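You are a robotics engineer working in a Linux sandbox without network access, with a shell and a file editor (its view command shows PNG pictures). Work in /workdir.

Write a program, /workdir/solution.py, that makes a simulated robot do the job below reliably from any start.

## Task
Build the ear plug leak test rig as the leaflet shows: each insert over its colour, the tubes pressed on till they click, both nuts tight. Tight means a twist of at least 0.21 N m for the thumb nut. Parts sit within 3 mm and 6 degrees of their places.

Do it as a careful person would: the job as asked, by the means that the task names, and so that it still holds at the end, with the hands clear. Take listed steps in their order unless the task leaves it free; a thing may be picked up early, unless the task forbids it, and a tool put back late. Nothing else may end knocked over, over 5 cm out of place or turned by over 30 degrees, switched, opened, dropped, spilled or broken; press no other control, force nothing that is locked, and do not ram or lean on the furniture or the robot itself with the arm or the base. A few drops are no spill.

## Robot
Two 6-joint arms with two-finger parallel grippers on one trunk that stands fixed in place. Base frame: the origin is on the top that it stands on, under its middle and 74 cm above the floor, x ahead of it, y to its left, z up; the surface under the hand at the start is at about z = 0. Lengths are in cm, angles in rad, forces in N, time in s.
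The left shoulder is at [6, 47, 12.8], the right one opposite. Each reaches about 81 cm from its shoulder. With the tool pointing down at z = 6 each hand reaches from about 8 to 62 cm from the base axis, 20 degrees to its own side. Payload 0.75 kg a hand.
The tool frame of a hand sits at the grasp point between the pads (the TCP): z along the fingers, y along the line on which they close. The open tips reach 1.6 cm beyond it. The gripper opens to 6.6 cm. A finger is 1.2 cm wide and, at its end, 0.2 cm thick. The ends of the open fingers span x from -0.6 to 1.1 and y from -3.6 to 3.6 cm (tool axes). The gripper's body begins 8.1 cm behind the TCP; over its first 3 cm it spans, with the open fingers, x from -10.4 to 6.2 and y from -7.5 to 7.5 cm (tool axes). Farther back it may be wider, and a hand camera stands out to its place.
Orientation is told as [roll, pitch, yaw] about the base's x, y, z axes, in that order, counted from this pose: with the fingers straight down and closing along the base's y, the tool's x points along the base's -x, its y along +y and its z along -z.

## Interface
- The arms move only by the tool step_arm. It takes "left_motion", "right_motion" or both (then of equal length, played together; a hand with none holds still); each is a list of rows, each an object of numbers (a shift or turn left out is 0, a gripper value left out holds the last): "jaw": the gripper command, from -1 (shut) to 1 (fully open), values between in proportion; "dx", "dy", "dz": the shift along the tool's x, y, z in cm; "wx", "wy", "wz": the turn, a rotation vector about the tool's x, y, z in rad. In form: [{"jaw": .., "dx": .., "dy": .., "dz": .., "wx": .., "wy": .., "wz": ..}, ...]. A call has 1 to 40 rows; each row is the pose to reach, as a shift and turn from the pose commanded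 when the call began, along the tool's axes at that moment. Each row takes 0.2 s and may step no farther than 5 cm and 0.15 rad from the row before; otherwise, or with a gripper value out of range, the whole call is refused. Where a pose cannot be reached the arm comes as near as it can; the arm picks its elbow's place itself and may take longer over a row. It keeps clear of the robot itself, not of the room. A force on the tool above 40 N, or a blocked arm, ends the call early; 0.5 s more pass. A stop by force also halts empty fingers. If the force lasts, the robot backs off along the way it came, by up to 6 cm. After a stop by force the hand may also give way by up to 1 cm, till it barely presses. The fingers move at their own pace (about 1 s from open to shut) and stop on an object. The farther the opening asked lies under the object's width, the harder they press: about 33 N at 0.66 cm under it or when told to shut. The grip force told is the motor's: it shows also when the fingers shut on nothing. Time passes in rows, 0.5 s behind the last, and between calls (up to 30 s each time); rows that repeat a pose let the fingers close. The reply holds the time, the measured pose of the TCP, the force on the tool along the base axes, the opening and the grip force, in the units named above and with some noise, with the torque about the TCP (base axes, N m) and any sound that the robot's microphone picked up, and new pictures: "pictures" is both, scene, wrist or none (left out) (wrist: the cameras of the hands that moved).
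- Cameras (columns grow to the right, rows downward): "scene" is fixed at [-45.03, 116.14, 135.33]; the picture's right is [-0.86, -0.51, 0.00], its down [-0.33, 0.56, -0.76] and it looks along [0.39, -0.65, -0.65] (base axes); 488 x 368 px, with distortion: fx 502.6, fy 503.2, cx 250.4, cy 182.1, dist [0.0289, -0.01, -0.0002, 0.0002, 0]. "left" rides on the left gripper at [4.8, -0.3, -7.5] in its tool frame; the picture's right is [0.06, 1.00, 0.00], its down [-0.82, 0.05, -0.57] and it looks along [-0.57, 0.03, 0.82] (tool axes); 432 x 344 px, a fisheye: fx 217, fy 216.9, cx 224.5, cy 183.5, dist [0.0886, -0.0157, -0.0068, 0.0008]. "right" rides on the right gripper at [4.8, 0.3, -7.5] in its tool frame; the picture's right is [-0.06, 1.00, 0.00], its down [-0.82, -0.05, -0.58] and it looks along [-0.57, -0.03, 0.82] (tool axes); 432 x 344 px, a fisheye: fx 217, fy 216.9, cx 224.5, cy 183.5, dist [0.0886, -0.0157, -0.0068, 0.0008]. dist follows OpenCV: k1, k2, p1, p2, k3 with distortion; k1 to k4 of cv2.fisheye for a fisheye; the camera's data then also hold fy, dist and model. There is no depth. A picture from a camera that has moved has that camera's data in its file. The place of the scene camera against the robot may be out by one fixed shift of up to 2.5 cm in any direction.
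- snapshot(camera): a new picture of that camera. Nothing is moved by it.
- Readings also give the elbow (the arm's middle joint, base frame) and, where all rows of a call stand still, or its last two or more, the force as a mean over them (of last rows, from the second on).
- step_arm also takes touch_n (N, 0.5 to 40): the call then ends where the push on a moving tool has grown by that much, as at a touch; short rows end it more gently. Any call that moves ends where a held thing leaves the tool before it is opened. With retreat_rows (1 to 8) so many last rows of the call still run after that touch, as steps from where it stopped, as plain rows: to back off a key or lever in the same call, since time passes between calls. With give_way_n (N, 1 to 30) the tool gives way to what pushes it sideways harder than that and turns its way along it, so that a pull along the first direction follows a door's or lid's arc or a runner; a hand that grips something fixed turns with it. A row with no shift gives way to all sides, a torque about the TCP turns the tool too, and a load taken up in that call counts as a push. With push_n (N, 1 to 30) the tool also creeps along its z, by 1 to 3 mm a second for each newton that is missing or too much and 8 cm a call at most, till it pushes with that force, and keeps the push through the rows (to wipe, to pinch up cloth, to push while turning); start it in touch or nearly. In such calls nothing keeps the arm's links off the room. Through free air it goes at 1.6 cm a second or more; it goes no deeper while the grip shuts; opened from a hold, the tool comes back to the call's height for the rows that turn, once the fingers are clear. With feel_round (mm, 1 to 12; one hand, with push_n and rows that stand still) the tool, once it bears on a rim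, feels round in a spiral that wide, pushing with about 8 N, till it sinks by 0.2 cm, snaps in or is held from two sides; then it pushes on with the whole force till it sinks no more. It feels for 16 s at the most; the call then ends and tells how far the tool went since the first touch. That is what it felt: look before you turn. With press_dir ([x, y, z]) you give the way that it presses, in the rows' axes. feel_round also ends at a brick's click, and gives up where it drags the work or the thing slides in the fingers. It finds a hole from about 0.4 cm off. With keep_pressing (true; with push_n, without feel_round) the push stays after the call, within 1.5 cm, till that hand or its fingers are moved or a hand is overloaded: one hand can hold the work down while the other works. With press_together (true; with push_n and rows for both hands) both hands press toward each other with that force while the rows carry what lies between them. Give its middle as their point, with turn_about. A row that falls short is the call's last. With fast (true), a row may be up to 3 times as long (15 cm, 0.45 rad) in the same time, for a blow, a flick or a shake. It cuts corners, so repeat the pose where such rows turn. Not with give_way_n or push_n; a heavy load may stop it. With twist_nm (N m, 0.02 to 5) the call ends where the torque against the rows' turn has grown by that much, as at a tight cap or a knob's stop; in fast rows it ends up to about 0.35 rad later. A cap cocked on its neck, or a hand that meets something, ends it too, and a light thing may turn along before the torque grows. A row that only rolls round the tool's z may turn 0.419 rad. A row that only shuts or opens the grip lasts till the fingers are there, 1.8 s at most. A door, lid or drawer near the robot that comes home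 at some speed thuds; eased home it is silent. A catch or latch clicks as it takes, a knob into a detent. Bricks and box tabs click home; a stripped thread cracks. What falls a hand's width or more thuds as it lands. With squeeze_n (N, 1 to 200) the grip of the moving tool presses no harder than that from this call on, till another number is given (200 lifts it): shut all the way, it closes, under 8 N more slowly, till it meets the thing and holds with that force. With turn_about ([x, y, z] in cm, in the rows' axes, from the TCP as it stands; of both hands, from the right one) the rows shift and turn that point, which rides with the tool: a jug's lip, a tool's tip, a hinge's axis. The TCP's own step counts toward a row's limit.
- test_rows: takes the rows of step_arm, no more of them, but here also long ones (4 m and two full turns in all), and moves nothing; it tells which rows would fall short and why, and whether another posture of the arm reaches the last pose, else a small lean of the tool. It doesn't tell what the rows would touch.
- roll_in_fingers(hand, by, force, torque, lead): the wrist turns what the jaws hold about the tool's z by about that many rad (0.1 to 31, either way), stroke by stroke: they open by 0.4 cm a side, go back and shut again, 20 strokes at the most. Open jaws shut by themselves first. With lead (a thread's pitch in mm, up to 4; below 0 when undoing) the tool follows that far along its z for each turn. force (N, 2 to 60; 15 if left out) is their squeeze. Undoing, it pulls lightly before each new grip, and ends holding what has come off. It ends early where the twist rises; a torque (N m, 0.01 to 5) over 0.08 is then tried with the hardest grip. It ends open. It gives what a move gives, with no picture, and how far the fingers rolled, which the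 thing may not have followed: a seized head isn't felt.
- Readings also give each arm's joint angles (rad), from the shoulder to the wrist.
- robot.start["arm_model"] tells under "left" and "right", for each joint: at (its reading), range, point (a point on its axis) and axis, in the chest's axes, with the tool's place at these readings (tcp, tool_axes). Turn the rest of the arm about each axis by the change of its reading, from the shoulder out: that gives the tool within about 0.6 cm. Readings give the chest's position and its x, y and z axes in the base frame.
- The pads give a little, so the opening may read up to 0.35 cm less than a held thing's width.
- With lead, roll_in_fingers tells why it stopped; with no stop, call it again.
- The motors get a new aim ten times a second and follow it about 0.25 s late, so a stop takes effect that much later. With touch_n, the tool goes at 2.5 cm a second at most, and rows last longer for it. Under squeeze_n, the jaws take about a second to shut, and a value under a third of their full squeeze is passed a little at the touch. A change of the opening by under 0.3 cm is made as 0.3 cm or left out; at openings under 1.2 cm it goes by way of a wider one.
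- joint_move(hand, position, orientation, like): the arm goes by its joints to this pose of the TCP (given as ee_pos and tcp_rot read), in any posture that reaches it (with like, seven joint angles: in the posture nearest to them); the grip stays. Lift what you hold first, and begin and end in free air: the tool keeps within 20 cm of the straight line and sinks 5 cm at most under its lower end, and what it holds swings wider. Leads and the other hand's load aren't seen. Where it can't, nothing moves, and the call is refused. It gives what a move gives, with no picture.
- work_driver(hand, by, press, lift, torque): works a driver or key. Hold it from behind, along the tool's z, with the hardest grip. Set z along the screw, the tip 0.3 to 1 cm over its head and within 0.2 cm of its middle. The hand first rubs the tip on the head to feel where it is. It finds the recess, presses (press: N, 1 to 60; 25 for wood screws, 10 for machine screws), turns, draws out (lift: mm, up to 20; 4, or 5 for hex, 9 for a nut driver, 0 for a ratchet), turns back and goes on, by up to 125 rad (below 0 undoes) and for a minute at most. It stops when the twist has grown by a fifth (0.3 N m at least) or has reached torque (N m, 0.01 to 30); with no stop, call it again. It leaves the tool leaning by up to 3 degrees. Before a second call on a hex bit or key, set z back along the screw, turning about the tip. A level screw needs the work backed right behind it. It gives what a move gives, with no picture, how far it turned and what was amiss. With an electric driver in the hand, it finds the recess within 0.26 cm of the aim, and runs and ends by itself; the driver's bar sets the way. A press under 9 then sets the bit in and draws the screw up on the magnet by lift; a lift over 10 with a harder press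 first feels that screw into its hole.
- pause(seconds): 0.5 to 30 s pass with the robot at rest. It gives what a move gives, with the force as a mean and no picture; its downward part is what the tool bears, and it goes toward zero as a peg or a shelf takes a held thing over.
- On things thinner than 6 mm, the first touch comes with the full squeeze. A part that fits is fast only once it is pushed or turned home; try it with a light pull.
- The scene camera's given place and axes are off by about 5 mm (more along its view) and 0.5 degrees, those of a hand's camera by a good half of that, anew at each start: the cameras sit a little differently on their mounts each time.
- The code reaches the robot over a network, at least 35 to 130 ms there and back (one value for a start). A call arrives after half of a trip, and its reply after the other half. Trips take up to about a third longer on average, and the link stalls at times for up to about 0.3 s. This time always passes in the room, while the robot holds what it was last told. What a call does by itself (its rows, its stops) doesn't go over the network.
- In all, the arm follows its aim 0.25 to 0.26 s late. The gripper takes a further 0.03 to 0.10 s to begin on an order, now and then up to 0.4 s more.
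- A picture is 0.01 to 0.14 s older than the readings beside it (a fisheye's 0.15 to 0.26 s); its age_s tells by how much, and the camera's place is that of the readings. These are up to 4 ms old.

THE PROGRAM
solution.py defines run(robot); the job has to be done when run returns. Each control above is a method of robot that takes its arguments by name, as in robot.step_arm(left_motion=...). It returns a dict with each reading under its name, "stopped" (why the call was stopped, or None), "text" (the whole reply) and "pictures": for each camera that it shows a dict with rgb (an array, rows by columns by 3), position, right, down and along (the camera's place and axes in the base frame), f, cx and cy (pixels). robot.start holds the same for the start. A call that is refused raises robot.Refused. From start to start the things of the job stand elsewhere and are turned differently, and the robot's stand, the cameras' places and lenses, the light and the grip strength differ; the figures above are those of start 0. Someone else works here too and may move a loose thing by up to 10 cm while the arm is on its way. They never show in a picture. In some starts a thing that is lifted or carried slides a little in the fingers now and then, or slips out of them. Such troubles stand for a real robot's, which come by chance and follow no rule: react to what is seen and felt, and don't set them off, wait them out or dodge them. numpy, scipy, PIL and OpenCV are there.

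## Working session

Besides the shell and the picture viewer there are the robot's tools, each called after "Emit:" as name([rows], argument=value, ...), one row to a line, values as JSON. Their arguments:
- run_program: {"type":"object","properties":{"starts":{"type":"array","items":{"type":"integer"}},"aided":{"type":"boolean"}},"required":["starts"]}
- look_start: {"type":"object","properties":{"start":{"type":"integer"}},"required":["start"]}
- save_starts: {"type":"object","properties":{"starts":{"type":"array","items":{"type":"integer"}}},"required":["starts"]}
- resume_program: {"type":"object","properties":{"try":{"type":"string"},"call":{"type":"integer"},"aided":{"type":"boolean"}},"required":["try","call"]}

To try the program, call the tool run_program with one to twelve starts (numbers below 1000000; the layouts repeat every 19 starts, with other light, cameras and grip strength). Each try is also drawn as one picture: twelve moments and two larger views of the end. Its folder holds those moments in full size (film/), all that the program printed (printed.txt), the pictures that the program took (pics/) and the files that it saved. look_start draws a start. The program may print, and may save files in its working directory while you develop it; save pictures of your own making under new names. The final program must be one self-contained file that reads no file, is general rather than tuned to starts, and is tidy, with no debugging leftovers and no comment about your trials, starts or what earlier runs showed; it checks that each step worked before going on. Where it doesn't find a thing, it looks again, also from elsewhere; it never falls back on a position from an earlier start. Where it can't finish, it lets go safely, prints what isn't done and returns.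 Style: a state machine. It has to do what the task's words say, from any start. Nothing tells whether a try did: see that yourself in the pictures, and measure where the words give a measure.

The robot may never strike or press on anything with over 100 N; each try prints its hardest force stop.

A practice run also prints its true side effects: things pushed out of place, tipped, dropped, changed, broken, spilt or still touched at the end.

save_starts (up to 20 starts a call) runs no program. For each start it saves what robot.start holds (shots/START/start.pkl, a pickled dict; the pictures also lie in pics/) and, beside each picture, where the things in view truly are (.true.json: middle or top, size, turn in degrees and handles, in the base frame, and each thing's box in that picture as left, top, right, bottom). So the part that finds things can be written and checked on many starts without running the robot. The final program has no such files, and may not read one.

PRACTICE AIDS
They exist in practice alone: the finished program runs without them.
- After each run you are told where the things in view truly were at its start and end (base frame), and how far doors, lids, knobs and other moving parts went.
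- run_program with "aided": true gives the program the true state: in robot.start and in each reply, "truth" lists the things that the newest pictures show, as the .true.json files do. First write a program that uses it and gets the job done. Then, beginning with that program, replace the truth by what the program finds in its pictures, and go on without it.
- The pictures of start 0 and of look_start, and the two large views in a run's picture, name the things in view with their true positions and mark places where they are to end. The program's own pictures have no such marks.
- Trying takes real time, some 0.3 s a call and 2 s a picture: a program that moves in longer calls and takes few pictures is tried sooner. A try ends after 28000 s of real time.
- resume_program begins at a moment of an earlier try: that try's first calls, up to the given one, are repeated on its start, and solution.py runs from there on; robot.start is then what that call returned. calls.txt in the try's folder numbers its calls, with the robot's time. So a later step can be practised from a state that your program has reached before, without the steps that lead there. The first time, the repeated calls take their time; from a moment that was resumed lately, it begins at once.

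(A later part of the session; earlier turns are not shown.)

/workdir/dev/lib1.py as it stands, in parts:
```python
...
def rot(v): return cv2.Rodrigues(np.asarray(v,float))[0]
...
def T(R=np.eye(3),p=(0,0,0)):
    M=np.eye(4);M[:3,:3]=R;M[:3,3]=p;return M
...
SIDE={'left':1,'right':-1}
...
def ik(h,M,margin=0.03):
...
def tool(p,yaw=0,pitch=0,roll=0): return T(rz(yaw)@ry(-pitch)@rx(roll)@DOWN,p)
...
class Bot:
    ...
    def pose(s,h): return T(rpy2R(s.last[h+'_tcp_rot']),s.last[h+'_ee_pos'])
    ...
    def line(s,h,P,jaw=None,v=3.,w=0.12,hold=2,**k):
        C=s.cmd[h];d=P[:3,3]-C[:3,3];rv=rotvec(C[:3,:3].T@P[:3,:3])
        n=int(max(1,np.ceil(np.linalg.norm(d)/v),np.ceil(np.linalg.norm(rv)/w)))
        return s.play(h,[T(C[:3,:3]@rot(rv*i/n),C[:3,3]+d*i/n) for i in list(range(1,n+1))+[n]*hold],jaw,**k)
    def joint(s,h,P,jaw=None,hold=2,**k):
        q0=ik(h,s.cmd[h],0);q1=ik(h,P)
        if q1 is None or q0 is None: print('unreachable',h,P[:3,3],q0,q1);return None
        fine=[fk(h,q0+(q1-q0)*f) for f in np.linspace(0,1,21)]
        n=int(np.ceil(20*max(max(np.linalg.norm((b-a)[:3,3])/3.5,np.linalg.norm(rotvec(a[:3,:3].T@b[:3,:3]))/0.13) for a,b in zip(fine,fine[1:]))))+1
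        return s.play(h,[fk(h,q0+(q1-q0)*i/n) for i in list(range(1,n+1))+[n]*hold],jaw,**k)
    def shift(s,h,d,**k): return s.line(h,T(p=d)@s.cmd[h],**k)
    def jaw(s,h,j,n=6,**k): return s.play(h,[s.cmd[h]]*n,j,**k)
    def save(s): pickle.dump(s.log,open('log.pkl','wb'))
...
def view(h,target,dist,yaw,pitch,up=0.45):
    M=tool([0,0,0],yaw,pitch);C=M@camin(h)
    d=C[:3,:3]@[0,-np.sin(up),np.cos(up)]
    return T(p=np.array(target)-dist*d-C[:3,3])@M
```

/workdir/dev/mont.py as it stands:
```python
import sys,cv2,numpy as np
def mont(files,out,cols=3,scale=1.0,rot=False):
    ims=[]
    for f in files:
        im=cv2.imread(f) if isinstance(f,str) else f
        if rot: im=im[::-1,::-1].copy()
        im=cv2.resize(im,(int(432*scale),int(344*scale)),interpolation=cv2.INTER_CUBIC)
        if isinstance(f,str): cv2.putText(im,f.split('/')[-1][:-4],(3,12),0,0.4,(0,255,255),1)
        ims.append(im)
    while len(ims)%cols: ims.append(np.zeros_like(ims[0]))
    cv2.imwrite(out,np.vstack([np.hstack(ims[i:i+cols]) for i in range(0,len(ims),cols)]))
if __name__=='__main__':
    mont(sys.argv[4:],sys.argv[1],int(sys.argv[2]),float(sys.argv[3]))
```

View /workdir/dev/m.png

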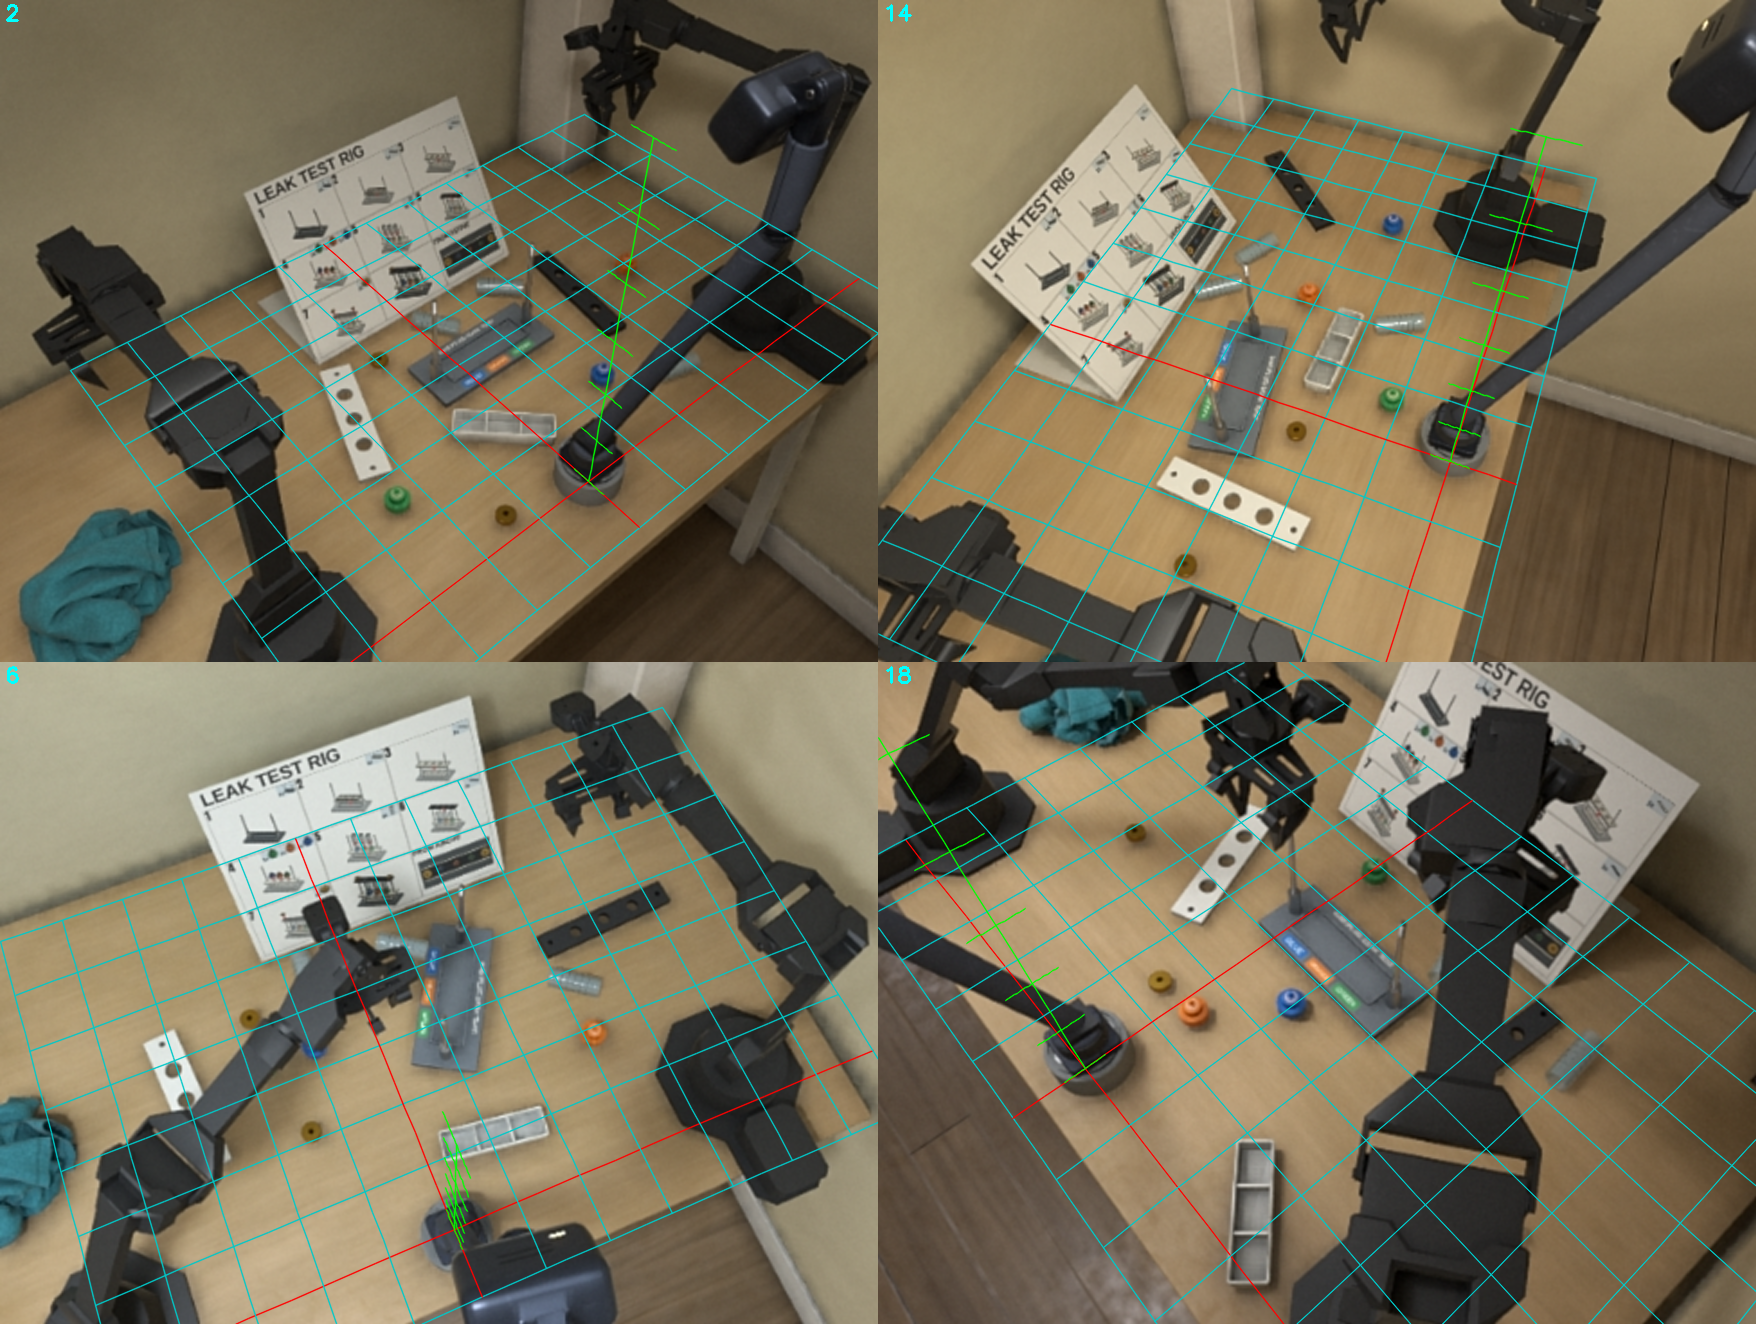

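```bash
cd /workdir; cat > dev/x4.py <<'EOF'
SURVEY=[((36,32,27),0,-0.15),((18,28,27),-0.2,-0.3),((17,9,27),-0.5,-0.15),((22,7,27),0.1,0.35),((31,9,27),-0.3,0.0),((31,13,26),-1.5,0.3),((39,17,27),-2.2,0.2),((44,20,28),-0.7,0.1)]
def mir(h,p,yaw,pitch): s=SIDE[h];return tool([p[0],p[1]*s,p[2]],yaw*s,pitch)
def survey(b):
    for h in SIDE:
        p=b.cmd[h][:3,3]
        if abs(p[1])<20: b.line(h,tool([p[0]-2,p[1]+3*SIDE[h],26]))
        b.joint(h,mir(h,(30,36,28),0,0),quiet=True)
    for h in SIDE:
        for s in SURVEY: b.joint(h,mir(h,*s),pictures='wrist',quiet=True,hold=3)
        b.joint(h,mir(h,(30,36,28),0,0),quiet=True)
def run(robot):
    b=Bot(robot);out=[]
    survey(b)
    if EXTRA:
        for j in (0.5,0,-0.5,-1,1):
            for h in SIDE: b.jaw(h,j,7,pictures='wrist',quiet=True)
        b.joint('right',view('right',[22,18,32],30,1.57,1.15,0.3))
        for yaw,j in((0,1),(-1.57,1),(-1.57,-0.2),(-3.14,-0.2)):
            b.joint('left',tool([22,18,22],yaw),jaw=j,hold=5,quiet=True);b.jaw('right',1,1,pictures='wrist',quiet=True)
        b.joint('right',view('right',[22,18,24],16,1.57,1.15,0.3))
        for yaw,j in((-3.14,1),(-1.57,1),(0,-0.2)):
            b.joint('left',tool([22,18,22],yaw),jaw=j,hold=5,quiet=True);b.jaw('right',1,1,pictures='wrist',quiet=True)
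        b.joint('right',mir('right',(30,36,28),0,0),quiet=True)
        h='left';P=tool([12,18,8],-1.,0.3);b.joint(h,P,jaw=-1,hold=6);P=tool([12,18,1.],-1.,0.3);b.line(h,P,v=1)
        rng=np.random.default_rng(0)
        for k in range(30):
            dz=min(k+1,4)*0.7+rng.random()*0.7
            r=b.line(h,T(p=[rng.normal()*0.5,rng.normal()*0.5,-dz])@P@T(rot(rng.normal(size=3)*0.02)),v=1,hold=3,quiet=True)
            out.append(('press',h,b.cmd[h].copy(),b.pose(h),r.get(h+'_mean force'),r[h+'_force'],r[h+'_torque'],r['time']))
            if r['stopped']: print('stopped',k);break
        b.shift(h,[0,0,10])
    pickle.dump(out,open('out.pkl','wb'));b.save()
EOF
(cat dev/lib1.py dev/x4.py; echo EXTRA=True) > solution.py; python3 -c "
from solution import *
for s in SURVEY: print(ik('left',mir('left',*s)))
print(ik('right',view('right',[22,18,32],30,1.57,1.15,0.3)),ik('right',view('right',[22,18,24],16,1.57,1.15,0.3)),ik('left',tool([22,18,22],-3.14)))
"
```

```text
[0.427 0.018 1.417 0.064 1.843 0.44 ]
[ 0.848 -0.293  1.77   0.19   1.902  0.689]
[1.238 0.218 1.153 0.106 1.88  0.765]
[ 1.349  0.211  1.197 -0.35   1.682  1.4  ]
[ 0.989  0.383  0.898 -0.     1.86   0.689]
[ 0.852  0.05   1.433  0.181  1.419 -0.654]
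[ 0.649  0.325  1.002  0.206  1.806 -1.502]
[ 0.614  0.355  0.911  0.009  1.776 -0.084]
[ 1.023 -0.188  1.707  0.814  0.712 -0.92 ] [ 1.188  0.251  1.489  0.919  0.443 -1.032] [ 1.067 -0.093  1.706 -0.     1.529 -2.073]
```

Emit:
run_program(starts=[1], aided=true)

```text
start 1: the program ran to its end; ended at 130 s after 53 calls; force stops 2, the hardest at 64 N; side effects: none; picture: runs/006_start1/film.png
truly, at the start (base frame, cm): leak rig base middle [36.8, -4.9, 9.5], turned -90.0 degrees; drip tray middle [18.8, -11.3, 1.3], turned -71.0 degrees; deck plate middle [40.7, 20.8, 0.5], turned 86.0 degrees; canal insert middle [18.7, 4.0, 2.2], turned 42.0 degrees; canal insert middle [45.2, -39.1, 2.2], turned 29.0 degrees; canal insert middle [27.9, 12.6, 2.2], turned 75.0 degrees; clamp bar middle [23.8, -27.9, 0.6], turned -22.0 degrees; water tube middle [21.2, -41.9, 1.5], turned 3.0 degrees; water tube middle [43.9, -23.6, 1.5], turned -32.0 degrees; water tube middle [33.4, -45.3, 1.5], turned -111.0 degrees; thumb nut middle [45.9, -8.2, 0.8], turned -51.0 degrees; thumb nut middle [18.8, 19.7, 0.8], turned 36.0 degrees; teal swim shirt middle [33.3, 57.0, 3.0], its own corners (two of the hem, then the upper outer ends) [[25.6, 59.1, 0.2], [32.2, 54.1, 0.5], [32.1, 48.4, 0.1], [27.8, 65.9, 0.1]], the middle of its top edge [43.1, 54.5, 0.9], 18% lying open
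truly, at the end (base frame, cm): leak rig base middle [36.8, -4.9, 9.5], turned -90.0 degrees; drip tray middle [18.8, -11.3, 1.3], turned -71.0 degrees; deck plate middle [40.7, 20.8, 0.5], turned 86.0 degrees; canal insert middle [18.7, 4.0, 2.2], turned 42.0 degrees; canal insert middle [45.2, -39.1, 2.2], turned 29.0 degrees; canal insert middle [27.9, 12.6, 2.2], turned 75.0 degrees; clamp bar middle [23.8, -27.9, 0.6], turned -22.0 degrees; water tube middle [21.2, -41.9, 1.5], turned 3.0 degrees; water tube middle [43.9, -23.6, 1.5], turned -32.0 degrees; water tube middle [33.4, -45.3, 1.5], turned -111.0 degrees; thumb nut middle [45.9, -8.2, 0.8], turned -51.0 degrees; thumb nut middle [18.8, 19.7, 0.8], turned 36.0 degrees; leak rig leaflet middle [60.4, -9.0, 13.3], turned -90.0 degrees; teal swim shirt middle [33.3, 57.0, 3.0], its own corners (two of the hem, then the upper outer ends) [[25.6, 59.1, 0.2], [32.2, 54.1, 0.5], [32.1, 48.4, 0.1], [27.8, 65.9, 0.1]], the middle of its top edge [43.1, 54.5, 0.9], 18% lying open
32 right cmd [21.74 -2.99 36.79] err [-0.13 -0.12 -0.3 ] [-0.57 -0.38  0.02] F [0.4, -1.8, 0.3] w 6.55 0.0 t 81.9 None []
41 right cmd [22.01 10.92 27.17] err [-0.08 -0.25 -0.67] [-0.97 -0.07  0.19] F [-1.4, -6.3, 0.2] w 6.55 0.0 t 101.8 None []
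50 left cmd [12. 18.  8.] err [ 0.2   0.24 -0.62] [ 1.5  -0.54 -0.14] F [-0.2, -6.1, -0.7] w 0.0 25.8 t 125.0 None []
51 left cmd [12. 18.  1.] err [0.39 0.1  0.77] [-0.08 -0.83 -0.08] F [-0.4, 1.7, 1.1] w 0.0 0.1 t 127.6 stopped in row 10 (left hand): the force on the tool passed its limit at 44 N (the readings are from after the stop); the commanded pose is now the measured one ['stops so far: 1, the hardest at 44 N', 'stopped in row 10 (left hand): the force on the tool passed its limit at 44 N (the readings are from after the stop); the commanded pose is now the measured one']
stopped 0
53 left cmd [12.3  17.9  11.75] err [-0.08  0.18 -0.85] [1.31 0.51 0.15] F [0.4, -0.9, -4.0] w 0.0 0.1 t 130.5 None ['stops so far: 2, the hardest at 64 N']
```

```bash
cd /workdir; python3 -c "
import sys,pickle;sys.path.insert(0,'dev')
from mont import *
log=pickle.load(open('runs/006_start1/log.pkl','rb'))
P=[(i,h,p['rgb'][...,::-1].copy()) for i,(n,k,r) in enumerate(log) for h,p in r.get('pictures',{}).items() if i]
print([(i,h[0]) for i,h,p in P])
mont([p for i,h,p in P[:16]],'dev/m.png',4,0.8)
"
```

```text
[(3, 'l'), (4, 'l'), (5, 'l'), (6, 'l'), (7, 'l'), (8, 'l'), (9, 'l'), (10, 'l'), (12, 'r'), (13, 'r'), (14, 'r'), (15, 'r'), (16, 'r'), (17, 'r'), (18, 'r'), (19, 'r'), (21, 'l'), (22, 'r'), (23, 'l'), (24, 'r'), (25, 'l'), (26, 'r'), (27, 'l'), (28, 'r'), (29, 'l'), (30, 'r'), (34, 'r'), (36, 'r'), (38, 'r'), (40, 'r'), (43, 'r'), (45, 'r'), (47, 'r')]
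```

View /workdir/dev/m.png

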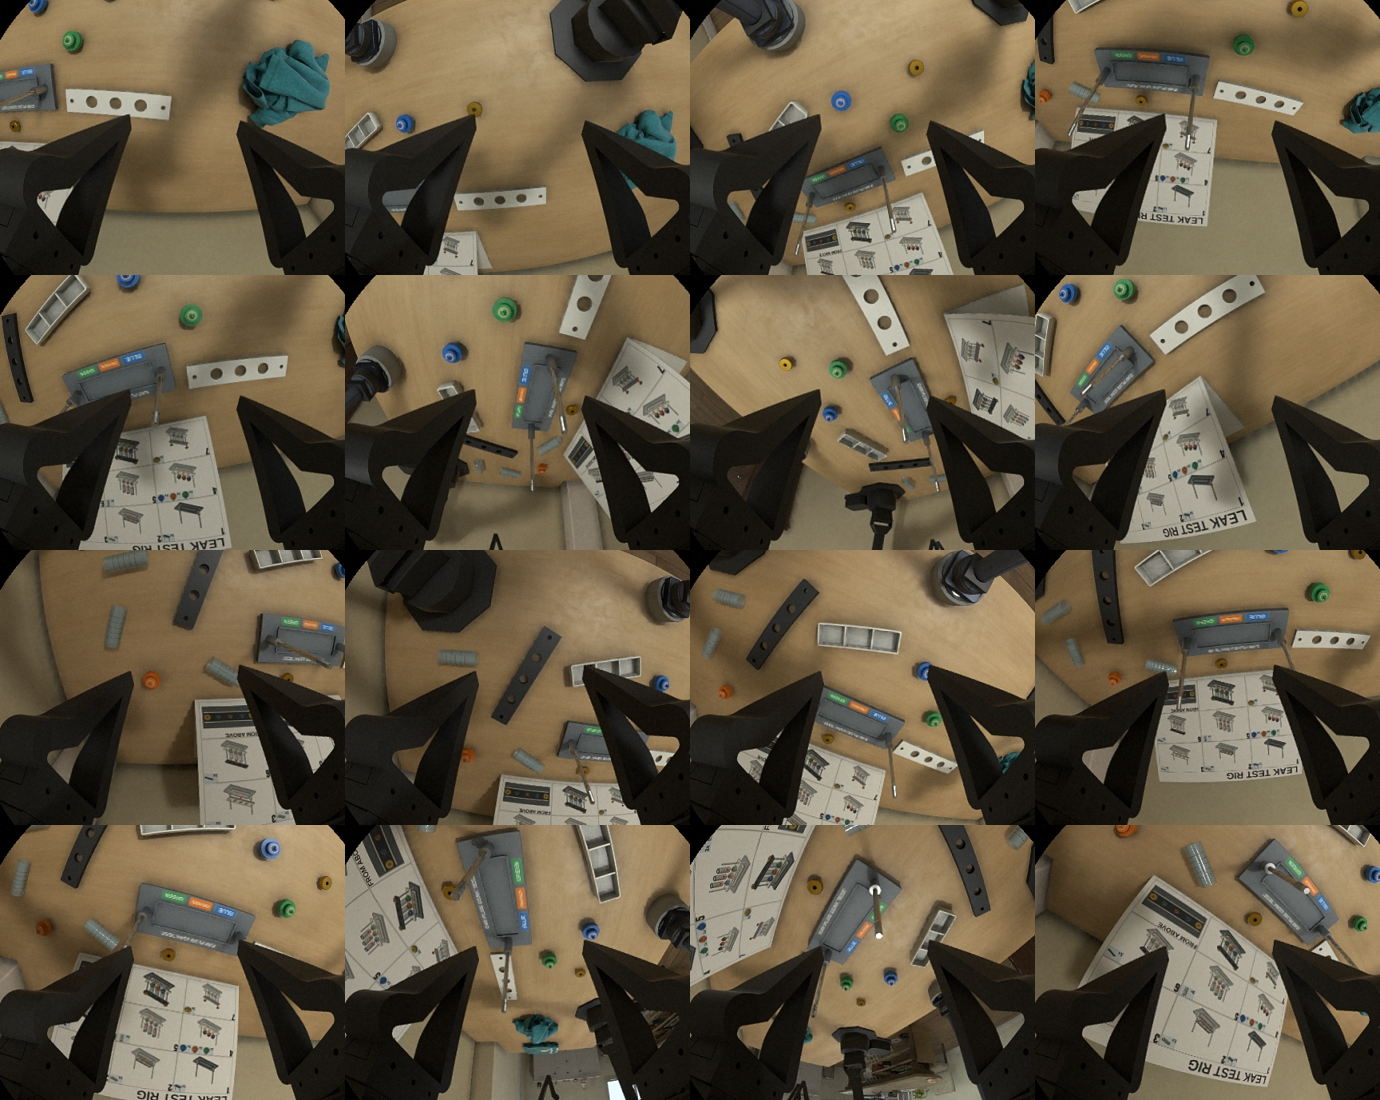

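```bash
cd /workdir; (cat dev/lib1.py dev/x4.py; echo EXTRA=False) > solution.py
```

```text
(no output)
```

Emit:
run_program(starts=[19,21,24,25,27,28,31,33,35,37])

```text
start 19: the program ran to its end; ended at 55 s after 20 calls; force stops 0; side effects: none; picture: runs/007_start19/film.png
truly, at the start (base frame, cm): leak rig base middle [32.3, -1.0, 9.5], turned -80.0 degrees; drip tray middle [17.8, 3.5, 1.3], turned -78.0 degrees; deck plate middle [35.0, 16.0, 0.5], turned 0.0 degrees; canal insert middle [6.1, -7.5, 2.2], turned -169.0 degrees; canal insert middle [27.0, -17.4, 2.2], turned -14.0 degrees; canal insert middle [36.4, 26.8, 2.2], turned -58.0 degrees; clamp bar middle [41.6, -35.2, 0.6], turned 74.0 degrees; water tube middle [45.5, 7.4, 1.5], turned 37.0 degrees; water tube middle [45.1, -2.0, 1.5], turned -97.0 degrees; water tube middle [17.5, -37.2, 1.5], turned 165.0 degrees; thumb nut middle [29.2, 24.5, 0.8], turned 117.0 degrees; thumb nut middle [12.8, 17.3, 0.8], turned -146.0 degrees; teal swim shirt middle [33.3, 62.0, 3.0], its own corners (two of the hem, then the upper outer ends) [[25.6, 64.1, 0.2], [32.2, 59.1, 0.5], [32.1, 53.4, 0.1], [27.8, 70.9, 0.1]], the middle of its top edge [43.2, 59.5, 0.9], 18% lying open
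truly, at the end (base frame, cm): leak rig base middle [32.3, -1.0, 9.5], turned -80.0 degrees; drip tray middle [17.8, 3.5, 1.3], turned -78.0 degrees; deck plate middle [35.0, 16.0, 0.5], turned 0.0 degrees; canal insert middle [6.1, -7.5, 2.2], turned -169.0 degrees; canal insert middle [27.0, -17.4, 2.2], turned -14.0 degrees; canal insert middle [36.4, 26.8, 2.2], turned -58.0 degrees; clamp bar middle [41.6, -35.2, 0.6], turned 74.0 degrees; water tube middle [45.5, 7.4, 1.5], turned 37.0 degrees; water tube middle [45.1, -2.0, 1.5], turned -97.0 degrees; water tube middle [17.5, -37.2, 1.5], turned 165.0 degrees; thumb nut middle [29.2, 24.5, 0.8], turned 117.0 degrees; thumb nut middle [12.8, 17.3, 0.8], turned -146.0 degrees

start 21: the program ran to its end; ended at 54 s after 20 calls; force stops 0; side effects: none; picture: runs/007_start21/film.png
truly, at the start (base frame, cm): leak rig base middle [28.0, -4.0, 9.5], turned -90.0 degrees; drip tray middle [13.9, 4.0, 1.3], turned 46.0 degrees; deck plate middle [30.2, 20.3, 0.5], turned -19.0 degrees; canal insert middle [11.5, -15.0, 2.2], turned 68.0 degrees; canal insert middle [27.1, -37.4, 2.2], turned -77.0 degrees; canal insert middle [13.9, 24.3, 2.2], turned 111.0 degrees; clamp bar middle [28.4, -26.3, 0.6], turned -8.0 degrees; water tube middle [5.2, -25.0, 1.5], turned 164.0 degrees; water tube middle [37.6, -2.0, 1.5], turned -56.0 degrees; water tube middle [37.3, -16.2, 1.5], turned 136.0 degrees; thumb nut middle [2.5, 13.9, 0.8], turned 80.0 degrees; thumb nut middle [37.5, 10.0, 0.8], turned -15.0 degrees; teal swim shirt middle [28.3, 62.0, 3.0], its own corners (two of the hem, then the upper outer ends) [[20.6, 64.1, 0.2], [27.2, 59.1, 0.5], [27.1, 53.4, 0.1], [22.8,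 70.9, 0.1]], the middle of its top edge [38.1, 59.5, 0.9], 18% lying open
truly, at the end (base frame, cm): leak rig base middle [28.0, -4.0, 9.5], turned -90.0 degrees; drip tray middle [13.9, 4.0, 1.3], turned 46.0 degrees; deck plate middle [30.2, 20.3, 0.5], turned -19.0 degrees; canal insert middle [11.5, -15.0, 2.2], turned 68.0 degrees; canal insert middle [27.1, -37.4, 2.2], turned -77.0 degrees; canal insert middle [13.9, 24.3, 2.2], turned 111.0 degrees; clamp bar middle [28.4, -26.3, 0.6], turned -8.0 degrees; water tube middle [5.2, -25.0, 1.5], turned 164.0 degrees; water tube middle [37.6, -2.0, 1.5], turned -56.0 degrees; water tube middle [37.3, -16.2, 1.5], turned 136.0 degrees; thumb nut middle [2.5, 13.9, 0.8], turned 80.0 degrees; thumb nut middle [37.5, 10.0, 0.8], turned -15.0 degrees; teal swim shirt middle [28.3, 62.0, 3.0], its own corners (two of the hem, then the upper outer ends) [[20.6, 64.1, 0.2], [27.2, 59.1, 0.5], [27.1, 53.4, 0.1], [22.8, 70.9, 0.1]], the middle of its top edge [38.1, 59.5, 0.9], 18% lying open; leak rig leaflet middle [53.1, -3.1, 13.3], turned -90.0 degrees

start 24: the program ran to its end; ended at 54 s after 20 calls; force stops 0; side effects: none; picture: runs/007_start24/film.png
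truly, at the start (base frame, cm): leak rig base middle [27.7, -1.4, 9.5], turned 89.0 degrees; drip tray middle [18.3, -0.3, 1.3], turned -89.0 degrees; deck plate middle [15.1, 32.0, 0.5], turned -167.0 degrees; canal insert middle [26.6, -40.6, 2.2], turned 175.0 degrees; canal insert middle [21.7, -28.0, 2.2], turned 11.0 degrees; canal insert middle [40.1, 20.8, 2.2], turned -159.0 degrees; clamp bar middle [10.6, -18.7, 0.6], turned -170.0 degrees; water tube middle [35.5, -37.1, 1.5], turned -20.0 degrees; water tube middle [38.1, 0.2, 1.5], turned -72.0 degrees; water tube middle [38.8, -10.1, 1.5], turned -62.0 degrees; thumb nut middle [7.8, -6.0, 0.8], turned 151.0 degrees; thumb nut middle [22.9, 18.0, 0.8], turned 97.0 degrees; teal swim shirt middle [28.3, 62.0, 3.0], its own corners (two of the hem, then the upper outer ends) [[20.6, 64.1, 0.2], [27.2, 59.1, 0.5], [27.1, 53.4, 0.1], [22.8, 70.9, 0.1]], the middle of its top edge [38.1, 59.5, 0.9], 18% lying open
truly, at the end (base frame, cm): leak rig base middle [27.7, -1.4, 9.5], turned 89.0 degrees; drip tray middle [18.3, -0.3, 1.3], turned -89.0 degrees; deck plate middle [15.1, 32.0, 0.5], turned -167.0 degrees; canal insert middle [26.6, -40.6, 2.2], turned 175.0 degrees; canal insert middle [21.7, -28.0, 2.2], turned 11.0 degrees; canal insert middle [40.1, 20.8, 2.2], turned -159.0 degrees; clamp bar middle [10.6, -18.7, 0.6], turned -170.0 degrees; water tube middle [35.5, -37.1, 1.5], turned -20.0 degrees; water tube middle [38.1, 0.2, 1.5], turned -72.0 degrees; water tube middle [38.8, -10.1, 1.5], turned -62.0 degrees; thumb nut middle [7.8, -6.0, 0.8], turned 151.0 degrees; thumb nut middle [22.9, 18.0, 0.8], turned 97.0 degrees; teal swim shirt middle [28.3, 62.0, 3.0], its own corners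 (two of the hem, then the upper outer ends) [[20.6, 64.1, 0.2], [27.2, 59.1, 0.5], [27.1, 53.4, 0.1], [22.8, 70.9, 0.1]], the middle of its top edge [38.1, 59.5, 0.9], 18% lying open; leak rig leaflet middle [55.2, -8.4, 13.3], turned -90.0 degrees

start 25: the program ran to its end; ended at 57 s after 21 calls; force stops 0; side effects: none; picture: runs/007_start25/film.png
truly, at the start (base frame, cm): leak rig base middle [33.4, -13.7, 9.5], turned 150.0 degrees; drip tray middle [11.1, -10.5, 1.3], turned -99.0 degrees; deck plate middle [33.8, 29.4, 0.5], turned 5.0 degrees; canal insert middle [34.0, 8.9, 2.2], turned -141.0 degrees; canal insert middle [19.4, -30.7, 2.2], turned -144.0 degrees; canal insert middle [34.0, 17.0, 2.2], turned 138.0 degrees; clamp bar middle [36.2, -41.0, 0.6], turned -87.0 degrees; water tube middle [28.0, -31.8, 1.5], turned -38.0 degrees; water tube middle [44.2, -9.3, 1.5], turned 145.0 degrees; water tube middle [45.1, 6.5, 1.5], turned -96.0 degrees; thumb nut middle [42.2, 16.7, 0.8], turned -38.0 degrees; thumb nut middle [21.9, 13.9, 0.8], turned -58.0 degrees; leak rig leaflet middle [60.4, -9.0, 13.3], turned -90.0 degrees
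truly, at the end (base frame, cm): leak rig base middle [33.4, -13.7, 9.5], turned 150.0 degrees; drip tray middle [11.1, -10.5, 1.3], turned -99.0 degrees; deck plate middle [33.8, 29.4, 0.5], turned 5.0 degrees; canal insert middle [34.0, 8.9, 2.2], turned -141.0 degrees; canal insert middle [19.4, -30.7, 2.2], turned -144.0 degrees; canal insert middle [34.0, 17.0, 2.2], turned 138.0 degrees; clamp bar middle [36.2, -41.0, 0.6], turned -87.0 degrees; water tube middle [28.0, -31.8, 1.5], turned -38.0 degrees; water tube middle [44.2, -9.3, 1.5], turned 145.0 degrees; water tube middle [45.1, 6.5, 1.5], turned -96.0 degrees; thumb nut middle [42.2, 16.7, 0.8], turned -38.0 degrees; thumb nut middle [21.9, 13.9, 0.8], turned -58.0 degrees; teal swim shirt middle [33.3, 57.0, 3.0], its own corners (two of the hem, then the upper outer ends) [[25.6, 59.1, 0.2], [32.2, 54.1, 0.5], [32.1, 48.4, 0.1], [27.8, 65.9, 0.1]], the middle of its top edge [43.1, 54.5, 0.9], 18% lying open; leak rig leaflet middle [60.4, -9.0, 13.3], turned -90.0 degrees
1 left cmd [32.69 10.37 26.  ] err [ 0.2  -0.38 -1.03] [ 0.86  0.63 -0.  ] F [6.2, -8.3, 4.1] w 6.59 0.1 t 1.4 None []

start 27: the program ran to its end; ended at 56 s after 21 calls; force stops 0; side effects: none; picture: runs/007_start27/film.png
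truly, at the start (base frame, cm): leak rig base middle [31.9, -7.9, 9.5], turned -88.0 degrees; drip tray middle [22.5, -9.0, 1.3], turned -90.0 degrees; deck plate middle [26.2, 11.2, 0.5], turned 8.0 degrees; canal insert middle [42.7, -17.2, 2.2], turned -153.0 degrees; canal insert middle [38.9, -26.4, 2.2], turned -15.0 degrees; canal insert middle [27.9, 24.5, 2.2], turned 68.0 degrees; clamp bar middle [34.4, -38.4, 0.6], turned -9.0 degrees; water tube middle [27.4, -27.4, 1.5], turned -51.0 degrees; water tube middle [11.4, -29.5, 1.5], turned 131.0 degrees; water tube middle [15.1, -22.4, 1.5], turned -80.0 degrees; thumb nut middle [13.4, -14.4, 0.8], turned -53.0 degrees; thumb nut middle [9.6, 6.2, 0.8], turned 91.0 degrees; leak rig leaflet middle [57.9, -4.0, 13.3], turned -91.0 degrees
truly, at the end (base frame, cm): leak rig base middle [31.9, -7.9, 9.5], turned -88.0 degrees; drip tray middle [22.5, -9.0, 1.3], turned -90.0 degrees; deck plate middle [26.2, 11.2, 0.5], turned 8.0 degrees; canal insert middle [42.7, -17.2, 2.2], turned -153.0 degrees; canal insert middle [38.9, -26.4, 2.2], turned -15.0 degrees; canal insert middle [27.9, 24.5, 2.2], turned 68.0 degrees; clamp bar middle [34.4, -38.4, 0.6], turned -9.0 degrees; water tube middle [27.4, -27.4, 1.5], turned -51.0 degrees; water tube middle [11.4, -29.5, 1.5], turned 131.0 degrees; water tube middle [15.1, -22.4, 1.5], turned -80.0 degrees; thumb nut middle [13.4, -14.4, 0.8], turned -53.0 degrees; thumb nut middle [9.6, 6.2, 0.8], turned 91.0 degrees; teal swim shirt middle [33.3, 57.0, 3.0], its own corners (two of the hem, then the upper outer ends) [[25.6, 59.1, 0.2], [32.2, 54.1, 0.5], [32.1, 48.4, 0.1], [27.8, 65.9, 0.1]], the middle of its top edge [43.2, 54.5, 0.9], 18% lying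 open
1 left cmd [27.01  2.76 26.  ] err [ 0.26 -0.1  -1.11] [ 1.21  0.68 -0.35] F [4.9, -10.7, 4.2] w 6.59 0.1 t 1.4 None []

start 28: the program ran to its end; ended at 55 s after 20 calls; force stops 0; side effects: none; picture: runs/007_start28/film.png
truly, at the start (base frame, cm): leak rig base middle [27.1, -4.5, 9.5], turned -89.0 degrees; drip tray middle [16.4, -13.2, 1.3], turned -100.0 degrees; deck plate middle [33.6, 29.0, 0.5], turned -83.0 degrees; canal insert middle [29.8, -35.3, 2.2], turned 169.0 degrees; canal insert middle [-0.9, -15.7, 2.2], turned 7.0 degrees; canal insert middle [25.8, 14.0, 2.2], turned -164.0 degrees; clamp bar middle [44.9, -35.1, 0.6], turned 104.0 degrees; water tube middle [38.9, 5.8, 1.5], turned -18.0 degrees; water tube middle [12.8, -27.3, 1.5], turned -86.0 degrees; water tube middle [31.8, -27.3, 1.5], turned 148.0 degrees; thumb nut middle [-1.7, 7.8, 0.8], turned -173.0 degrees; thumb nut middle [12.5, 12.6, 0.8], turned -175.0 degrees; teal swim shirt middle [28.3, 62.0, 3.0], its own corners (two of the hem, then the upper outer ends) [[20.6, 64.1, 0.2], [27.2, 59.1, 0.5], [27.1, 53.4, 0.1], [22.8, 70.9, 0.1]], the middle of its top edge [38.1, 59.5, 0.9], 18% lying open
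truly, at the end (base frame, cm): leak rig base middle [27.1, -4.5, 9.5], turned -89.0 degrees; drip tray middle [16.4, -13.2, 1.3], turned -100.0 degrees; deck plate middle [33.6, 29.0, 0.5], turned -83.0 degrees; canal insert middle [29.8, -35.3, 2.2], turned 169.0 degrees; canal insert middle [-0.9, -15.7, 2.2], turned 7.0 degrees; canal insert middle [25.8, 14.0, 2.2], turned -164.0 degrees; clamp bar middle [44.9, -35.1, 0.6], turned 104.0 degrees; water tube middle [38.9, 5.8, 1.5], turned -18.0 degrees; water tube middle [12.8, -27.3, 1.5], turned -86.0 degrees; water tube middle [31.8, -27.3, 1.5], turned 148.0 degrees; thumb nut middle [-1.7, 7.8, 0.8], turned -173.0 degrees; thumb nut middle [12.5, 12.6, 0.8], turned -175.0 degrees; teal swim shirt middle [28.3, 62.0, 3.0], its own corners (two of the hem, then the upper outer ends) [[20.6, 64.1, 0.2], [27.2, 59.1, 0.5], [27.1, 53.4, 0.1], [22.8, 70.9, 0.1]], the middle of its top edge [38.1, 59.5, 0.9], 18% lying open

start 31: the program ran to its end; ended at 53 s after 20 calls; force stops 0; side effects: none; picture: runs/007_start31/film.png
truly, at the start (base frame, cm): leak rig base middle [28.4, 3.1, 9.5], turned -85.0 degrees; drip tray middle [15.1, -6.9, 1.3], turned -105.0 degrees; deck plate middle [40.1, 1.7, 0.5], turned 84.0 degrees; canal insert middle [19.9, -22.3, 2.2], turned 29.0 degrees; canal insert middle [12.5, -31.6, 2.2], turned 145.0 degrees; canal insert middle [17.7, 14.8, 2.2], turned -137.0 degrees; clamp bar middle [33.0, -28.5, 0.6], turned 0.0 degrees; water tube middle [26.3, -37.8, 1.5], turned -47.0 degrees; water tube middle [40.1, -36.9, 1.5], turned 2.0 degrees; water tube middle [35.9, -19.8, 1.5], turned -136.0 degrees; thumb nut middle [20.9, 30.9,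 0.8], turned -6.0 degrees; thumb nut middle [8.3, 6.9, 0.8], turned -58.0 degrees; teal swim shirt middle [28.3, 62.0, 3.0], its own corners (two of the hem, then the upper outer ends) [[20.6, 64.1, 0.2], [27.2, 59.1, 0.5], [27.1, 53.4, 0.1], [22.8, 70.9, 0.1]], the middle of its top edge [38.2, 59.5, 0.9], 18% lying open; leak rig leaflet middle [55.4, -4.0, 13.3], turned -90.0 degrees
truly, at the end (base frame, cm): leak rig base middle [28.4, 3.1, 9.5], turned -85.0 degrees; drip tray middle [15.1, -6.9, 1.3], turned -105.0 degrees; deck plate middle [40.1, 1.7, 0.5], turned 84.0 degrees; canal insert middle [19.9, -22.3, 2.2], turned 29.0 degrees; canal insert middle [12.5, -31.6, 2.2], turned 145.0 degrees; canal insert middle [17.7, 14.8, 2.2], turned -137.0 degrees; clamp bar middle [33.0, -28.5, 0.6], turned 0.0 degrees; water tube middle [26.3, -37.8, 1.5], turned -47.0 degrees; water tube middle [40.1, -36.9, 1.5], turned 2.0 degrees; water tube middle [35.9, -19.8, 1.5], turned -136.0 degrees; thumb nut middle [8.3, 6.9, 0.8], turned -58.0 degrees; teal swim shirt middle [28.3, 62.0, 3.0], its own corners (two of the hem, then the upper outer ends) [[20.6, 64.1, 0.2], [27.2, 59.1, 0.5], [27.1, 53.4, 0.1], [22.8, 70.9, 0.1]], the middle of its top edge [38.2, 59.5, 0.9], 18% lying open; leak rig leaflet middle [55.4, -4.0, 13.3], turned -90.0 degrees

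start 33: the program ran to its end; ended at 56 s after 21 calls; force stops 0; side effects: none; picture: runs/007_start33/film.png
truly, at the start (base frame, cm): leak rig base middle [34.0, 2.4, 9.5], turned 101.0 degrees; drip tray middle [22.5, -9.0, 1.3], turned -90.0 degrees; deck plate middle [26.5, 20.3, 0.5], turned 176.0 degrees; canal insert middle [22.8, -38.9, 2.2], turned -82.0 degrees; canal insert middle [30.8, -18.0, 2.2], turned -23.0 degrees; canal insert middle [10.8, -3.5, 2.2], turned -160.0 degrees; clamp bar middle [43.3, -42.2, 0.6], turned -40.0 degrees; water tube middle [43.7, -24.2, 1.5], turned 152.0 degrees; water tube middle [14.3, -17.9, 1.5], turned -62.0 degrees; water tube middle [46.1, -13.8, 1.5], turned -50.0 degrees; thumb nut middle [28.3, 30.8, 0.8], turned -78.0 degrees; thumb nut middle [22.5, 6.7, 0.8], turned -106.0 degrees; leak rig leaflet middle [60.4, -9.0, 13.3], turned -90.0 degrees
truly, at the end (base frame, cm): leak rig base middle [34.0, 2.4, 9.5], turned 101.0 degrees; drip tray middle [22.5, -9.0, 1.3], turned -90.0 degrees; deck plate middle [26.5, 20.3, 0.5], turned 176.0 degrees; canal insert middle [22.8, -38.9, 2.2], turned -82.0 degrees; canal insert middle [30.8, -18.0, 2.2], turned -23.0 degrees; canal insert middle [10.8, -3.5, 2.2], turned -160.0 degrees; clamp bar middle [43.3, -42.2, 0.6], turned -40.0 degrees; water tube middle [43.7, -24.2, 1.5], turned 152.0 degrees; water tube middle [14.3, -17.9, 1.5], turned -62.0 degrees; water tube middle [46.1, -13.8, 1.5], turned -50.0 degrees; thumb nut middle [28.3, 30.8, 0.8], turned -78.0 degrees; thumb nut middle [22.5, 6.7, 0.8], turned -106.0 degrees; teal swim shirt middle [33.3, 57.0, 3.0], its own corners (two of the hem, then the upper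 outer ends) [[25.6, 59.1, 0.2], [32.2, 54.1, 0.5], [32.1, 48.4, 0.1], [27.8, 65.9, 0.1]], the middle of its top edge [43.1, 54.5, 0.9], 18% lying open; leak rig leaflet middle [60.4, -9.0, 13.3], turned -90.0 degrees
1 left cmd [27.   2.5 26. ] err [ 0.23 -0.21 -1.  ] [ 0.97  0.51 -0.12] F [5.2, -11.1, 5.5] w 6.6 0.1 t 1.4 None []

start 35: the program ran to its end; ended at 54 s after 20 calls; force stops 0; side effects: none; picture: runs/007_start35/film.png
truly, at the start (base frame, cm): leak rig base middle [31.3, -0.8, 9.5], turned -105.0 degrees; drip tray middle [12.7, 1.5, 1.3], turned 55.0 degrees; deck plate middle [30.1, 17.2, 0.5], turned 2.0 degrees; canal insert middle [37.8, -35.8, 2.2], turned -95.0 degrees; canal insert middle [18.4, -35.4, 2.2], turned -58.0 degrees; canal insert middle [23.6, 25.9, 2.2], turned -3.0 degrees; clamp bar middle [35.9, -28.6, 0.6], turned 0.0 degrees; water tube middle [26.6, -41.1, 1.5], turned 32.0 degrees; water tube middle [5.7, -21.9, 1.5], turned 90.0 degrees; water tube middle [17.0, -19.8, 1.5], turned -49.0 degrees; thumb nut middle [35.1, 27.5, 0.8], turned 171.0 degrees; thumb nut middle [11.8, 22.4, 0.8], turned -46.0 degrees; teal swim shirt middle [28.3, 62.0, 3.0], its own corners (two of the hem, then the upper outer ends) [[20.6, 64.1, 0.2], [27.2, 59.1, 0.5], [27.1, 53.4, 0.1], [22.8, 70.9, 0.1]], the middle of its top edge [38.1, 59.5, 0.9], 18% lying open
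truly, at the end (base frame, cm): leak rig base middle [31.3, -0.8, 9.5], turned -105.0 degrees; drip tray middle [12.7, 1.5, 1.3], turned 55.0 degrees; deck plate middle [30.1, 17.2, 0.5], turned 2.0 degrees; canal insert middle [37.8, -35.8, 2.2], turned -95.0 degrees; canal insert middle [18.4, -35.4, 2.2], turned -58.0 degrees; canal insert middle [23.6, 25.9, 2.2], turned -3.0 degrees; clamp bar middle [35.9, -28.6, 0.6], turned 0.0 degrees; water tube middle [26.6, -41.1, 1.5], turned 32.0 degrees; water tube middle [5.7, -21.9, 1.5], turned 90.0 degrees; water tube middle [17.0, -19.8, 1.5], turned -49.0 degrees; thumb nut middle [35.1, 27.5, 0.8], turned 171.0 degrees; thumb nut middle [11.8, 22.4, 0.8], turned -46.0 degrees; teal swim shirt middle [28.3, 62.0, 3.0], its own corners (two of the hem, then the upper outer ends) [[20.6, 64.1, 0.2], [27.2, 59.1, 0.5], [27.1, 53.4, 0.1], [22.8, 70.9, 0.1]], the middle of its top edge [38.1, 59.5, 0.9], 18% lying open; leak rig leaflet middle [53.4, 2.5, 13.3], turned -88.0 degrees

start 37: the program ran to its end; ended at 54 s after 20 calls; force stops 0; side effects: none; picture: runs/007_start37/film.png
truly, at the start (base frame, cm): leak rig base middle [33.0, -9.0, 9.5], turned -90.0 degrees; drip tray middle [3.2, -28.1, 1.3], turned 49.0 degrees; deck plate middle [31.4, 14.6, 0.5], turned 23.0 degrees; canal insert middle [23.1, -10.4, 2.2], turned 69.0 degrees; canal insert middle [13.0, -3.2, 2.2], turned -12.0 degrees; canal insert middle [46.0, -1.4, 2.2], turned -176.0 degrees; clamp bar middle [36.9, -31.8, 0.6], turned -3.0 degrees; water tube middle [23.7, -45.0, 1.5], turned 167.0 degrees; water tube middle [44.5, -39.2, 1.5], turned -85.0 degrees; water tube middle [43.8, -18.8, 1.5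], turned -71.0 degrees; thumb nut middle [24.4, 27.6, 0.8], turned 160.0 degrees; thumb nut middle [12.4, 3.6, 0.8], turned 143.0 degrees; teal swim shirt middle [33.3, 57.0, 3.0], its own corners (two of the hem, then the upper outer ends) [[25.6, 59.1, 0.2], [32.2, 54.1, 0.5], [32.1, 48.4, 0.1], [27.8, 65.9, 0.1]], the middle of its top edge [43.2, 54.5, 0.9], 18% lying open; leak rig leaflet middle [60.4, -9.0, 13.3], turned -90.0 degrees
truly, at the end (base frame, cm): leak rig base middle [33.0, -9.0, 9.5], turned -90.0 degrees; drip tray middle [3.2, -28.1, 1.3], turned 49.0 degrees; deck plate middle [31.4, 14.6, 0.5], turned 23.0 degrees; canal insert middle [23.1, -10.4, 2.2], turned 69.0 degrees; canal insert middle [13.0, -3.2, 2.2], turned -12.0 degrees; canal insert middle [46.0, -1.4, 2.2], turned -176.0 degrees; clamp bar middle [36.9, -31.8, 0.6], turned -3.0 degrees; water tube middle [23.7, -45.0, 1.5], turned 167.0 degrees; water tube middle [44.5, -39.2, 1.5], turned -85.0 degrees; water tube middle [43.8, -18.8, 1.5], turned -71.0 degrees; thumb nut middle [24.4, 27.6, 0.8], turned 160.0 degrees; thumb nut middle [12.4, 3.6, 0.8], turned 143.0 degrees; teal swim shirt middle [33.3, 57.0, 3.0], its own corners (two of the hem, then the upper outer ends) [[25.6, 59.1, 0.2], [32.2, 54.1, 0.5], [32.1, 48.4, 0.1], [27.8, 65.9, 0.1]], the middle of its top edge [43.2, 54.5, 0.9], 18% lying open; leak rig leaflet middle [60.4, -9.0, 13.3], turned -90.0 degrees
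```

```bash
cd /workdir; ls runs; du -sh runs; df -h . | tail -1
```

```text
002_start15
003_start15
004_start3
005_start3
006_start1
007_start19
007_start21
007_start24
007_start25
007_start27
007_start28
007_start31
007_start33
007_start35
007_start37
241M	runs
/dev/vda        252G  1.8G   80G   3% /
```

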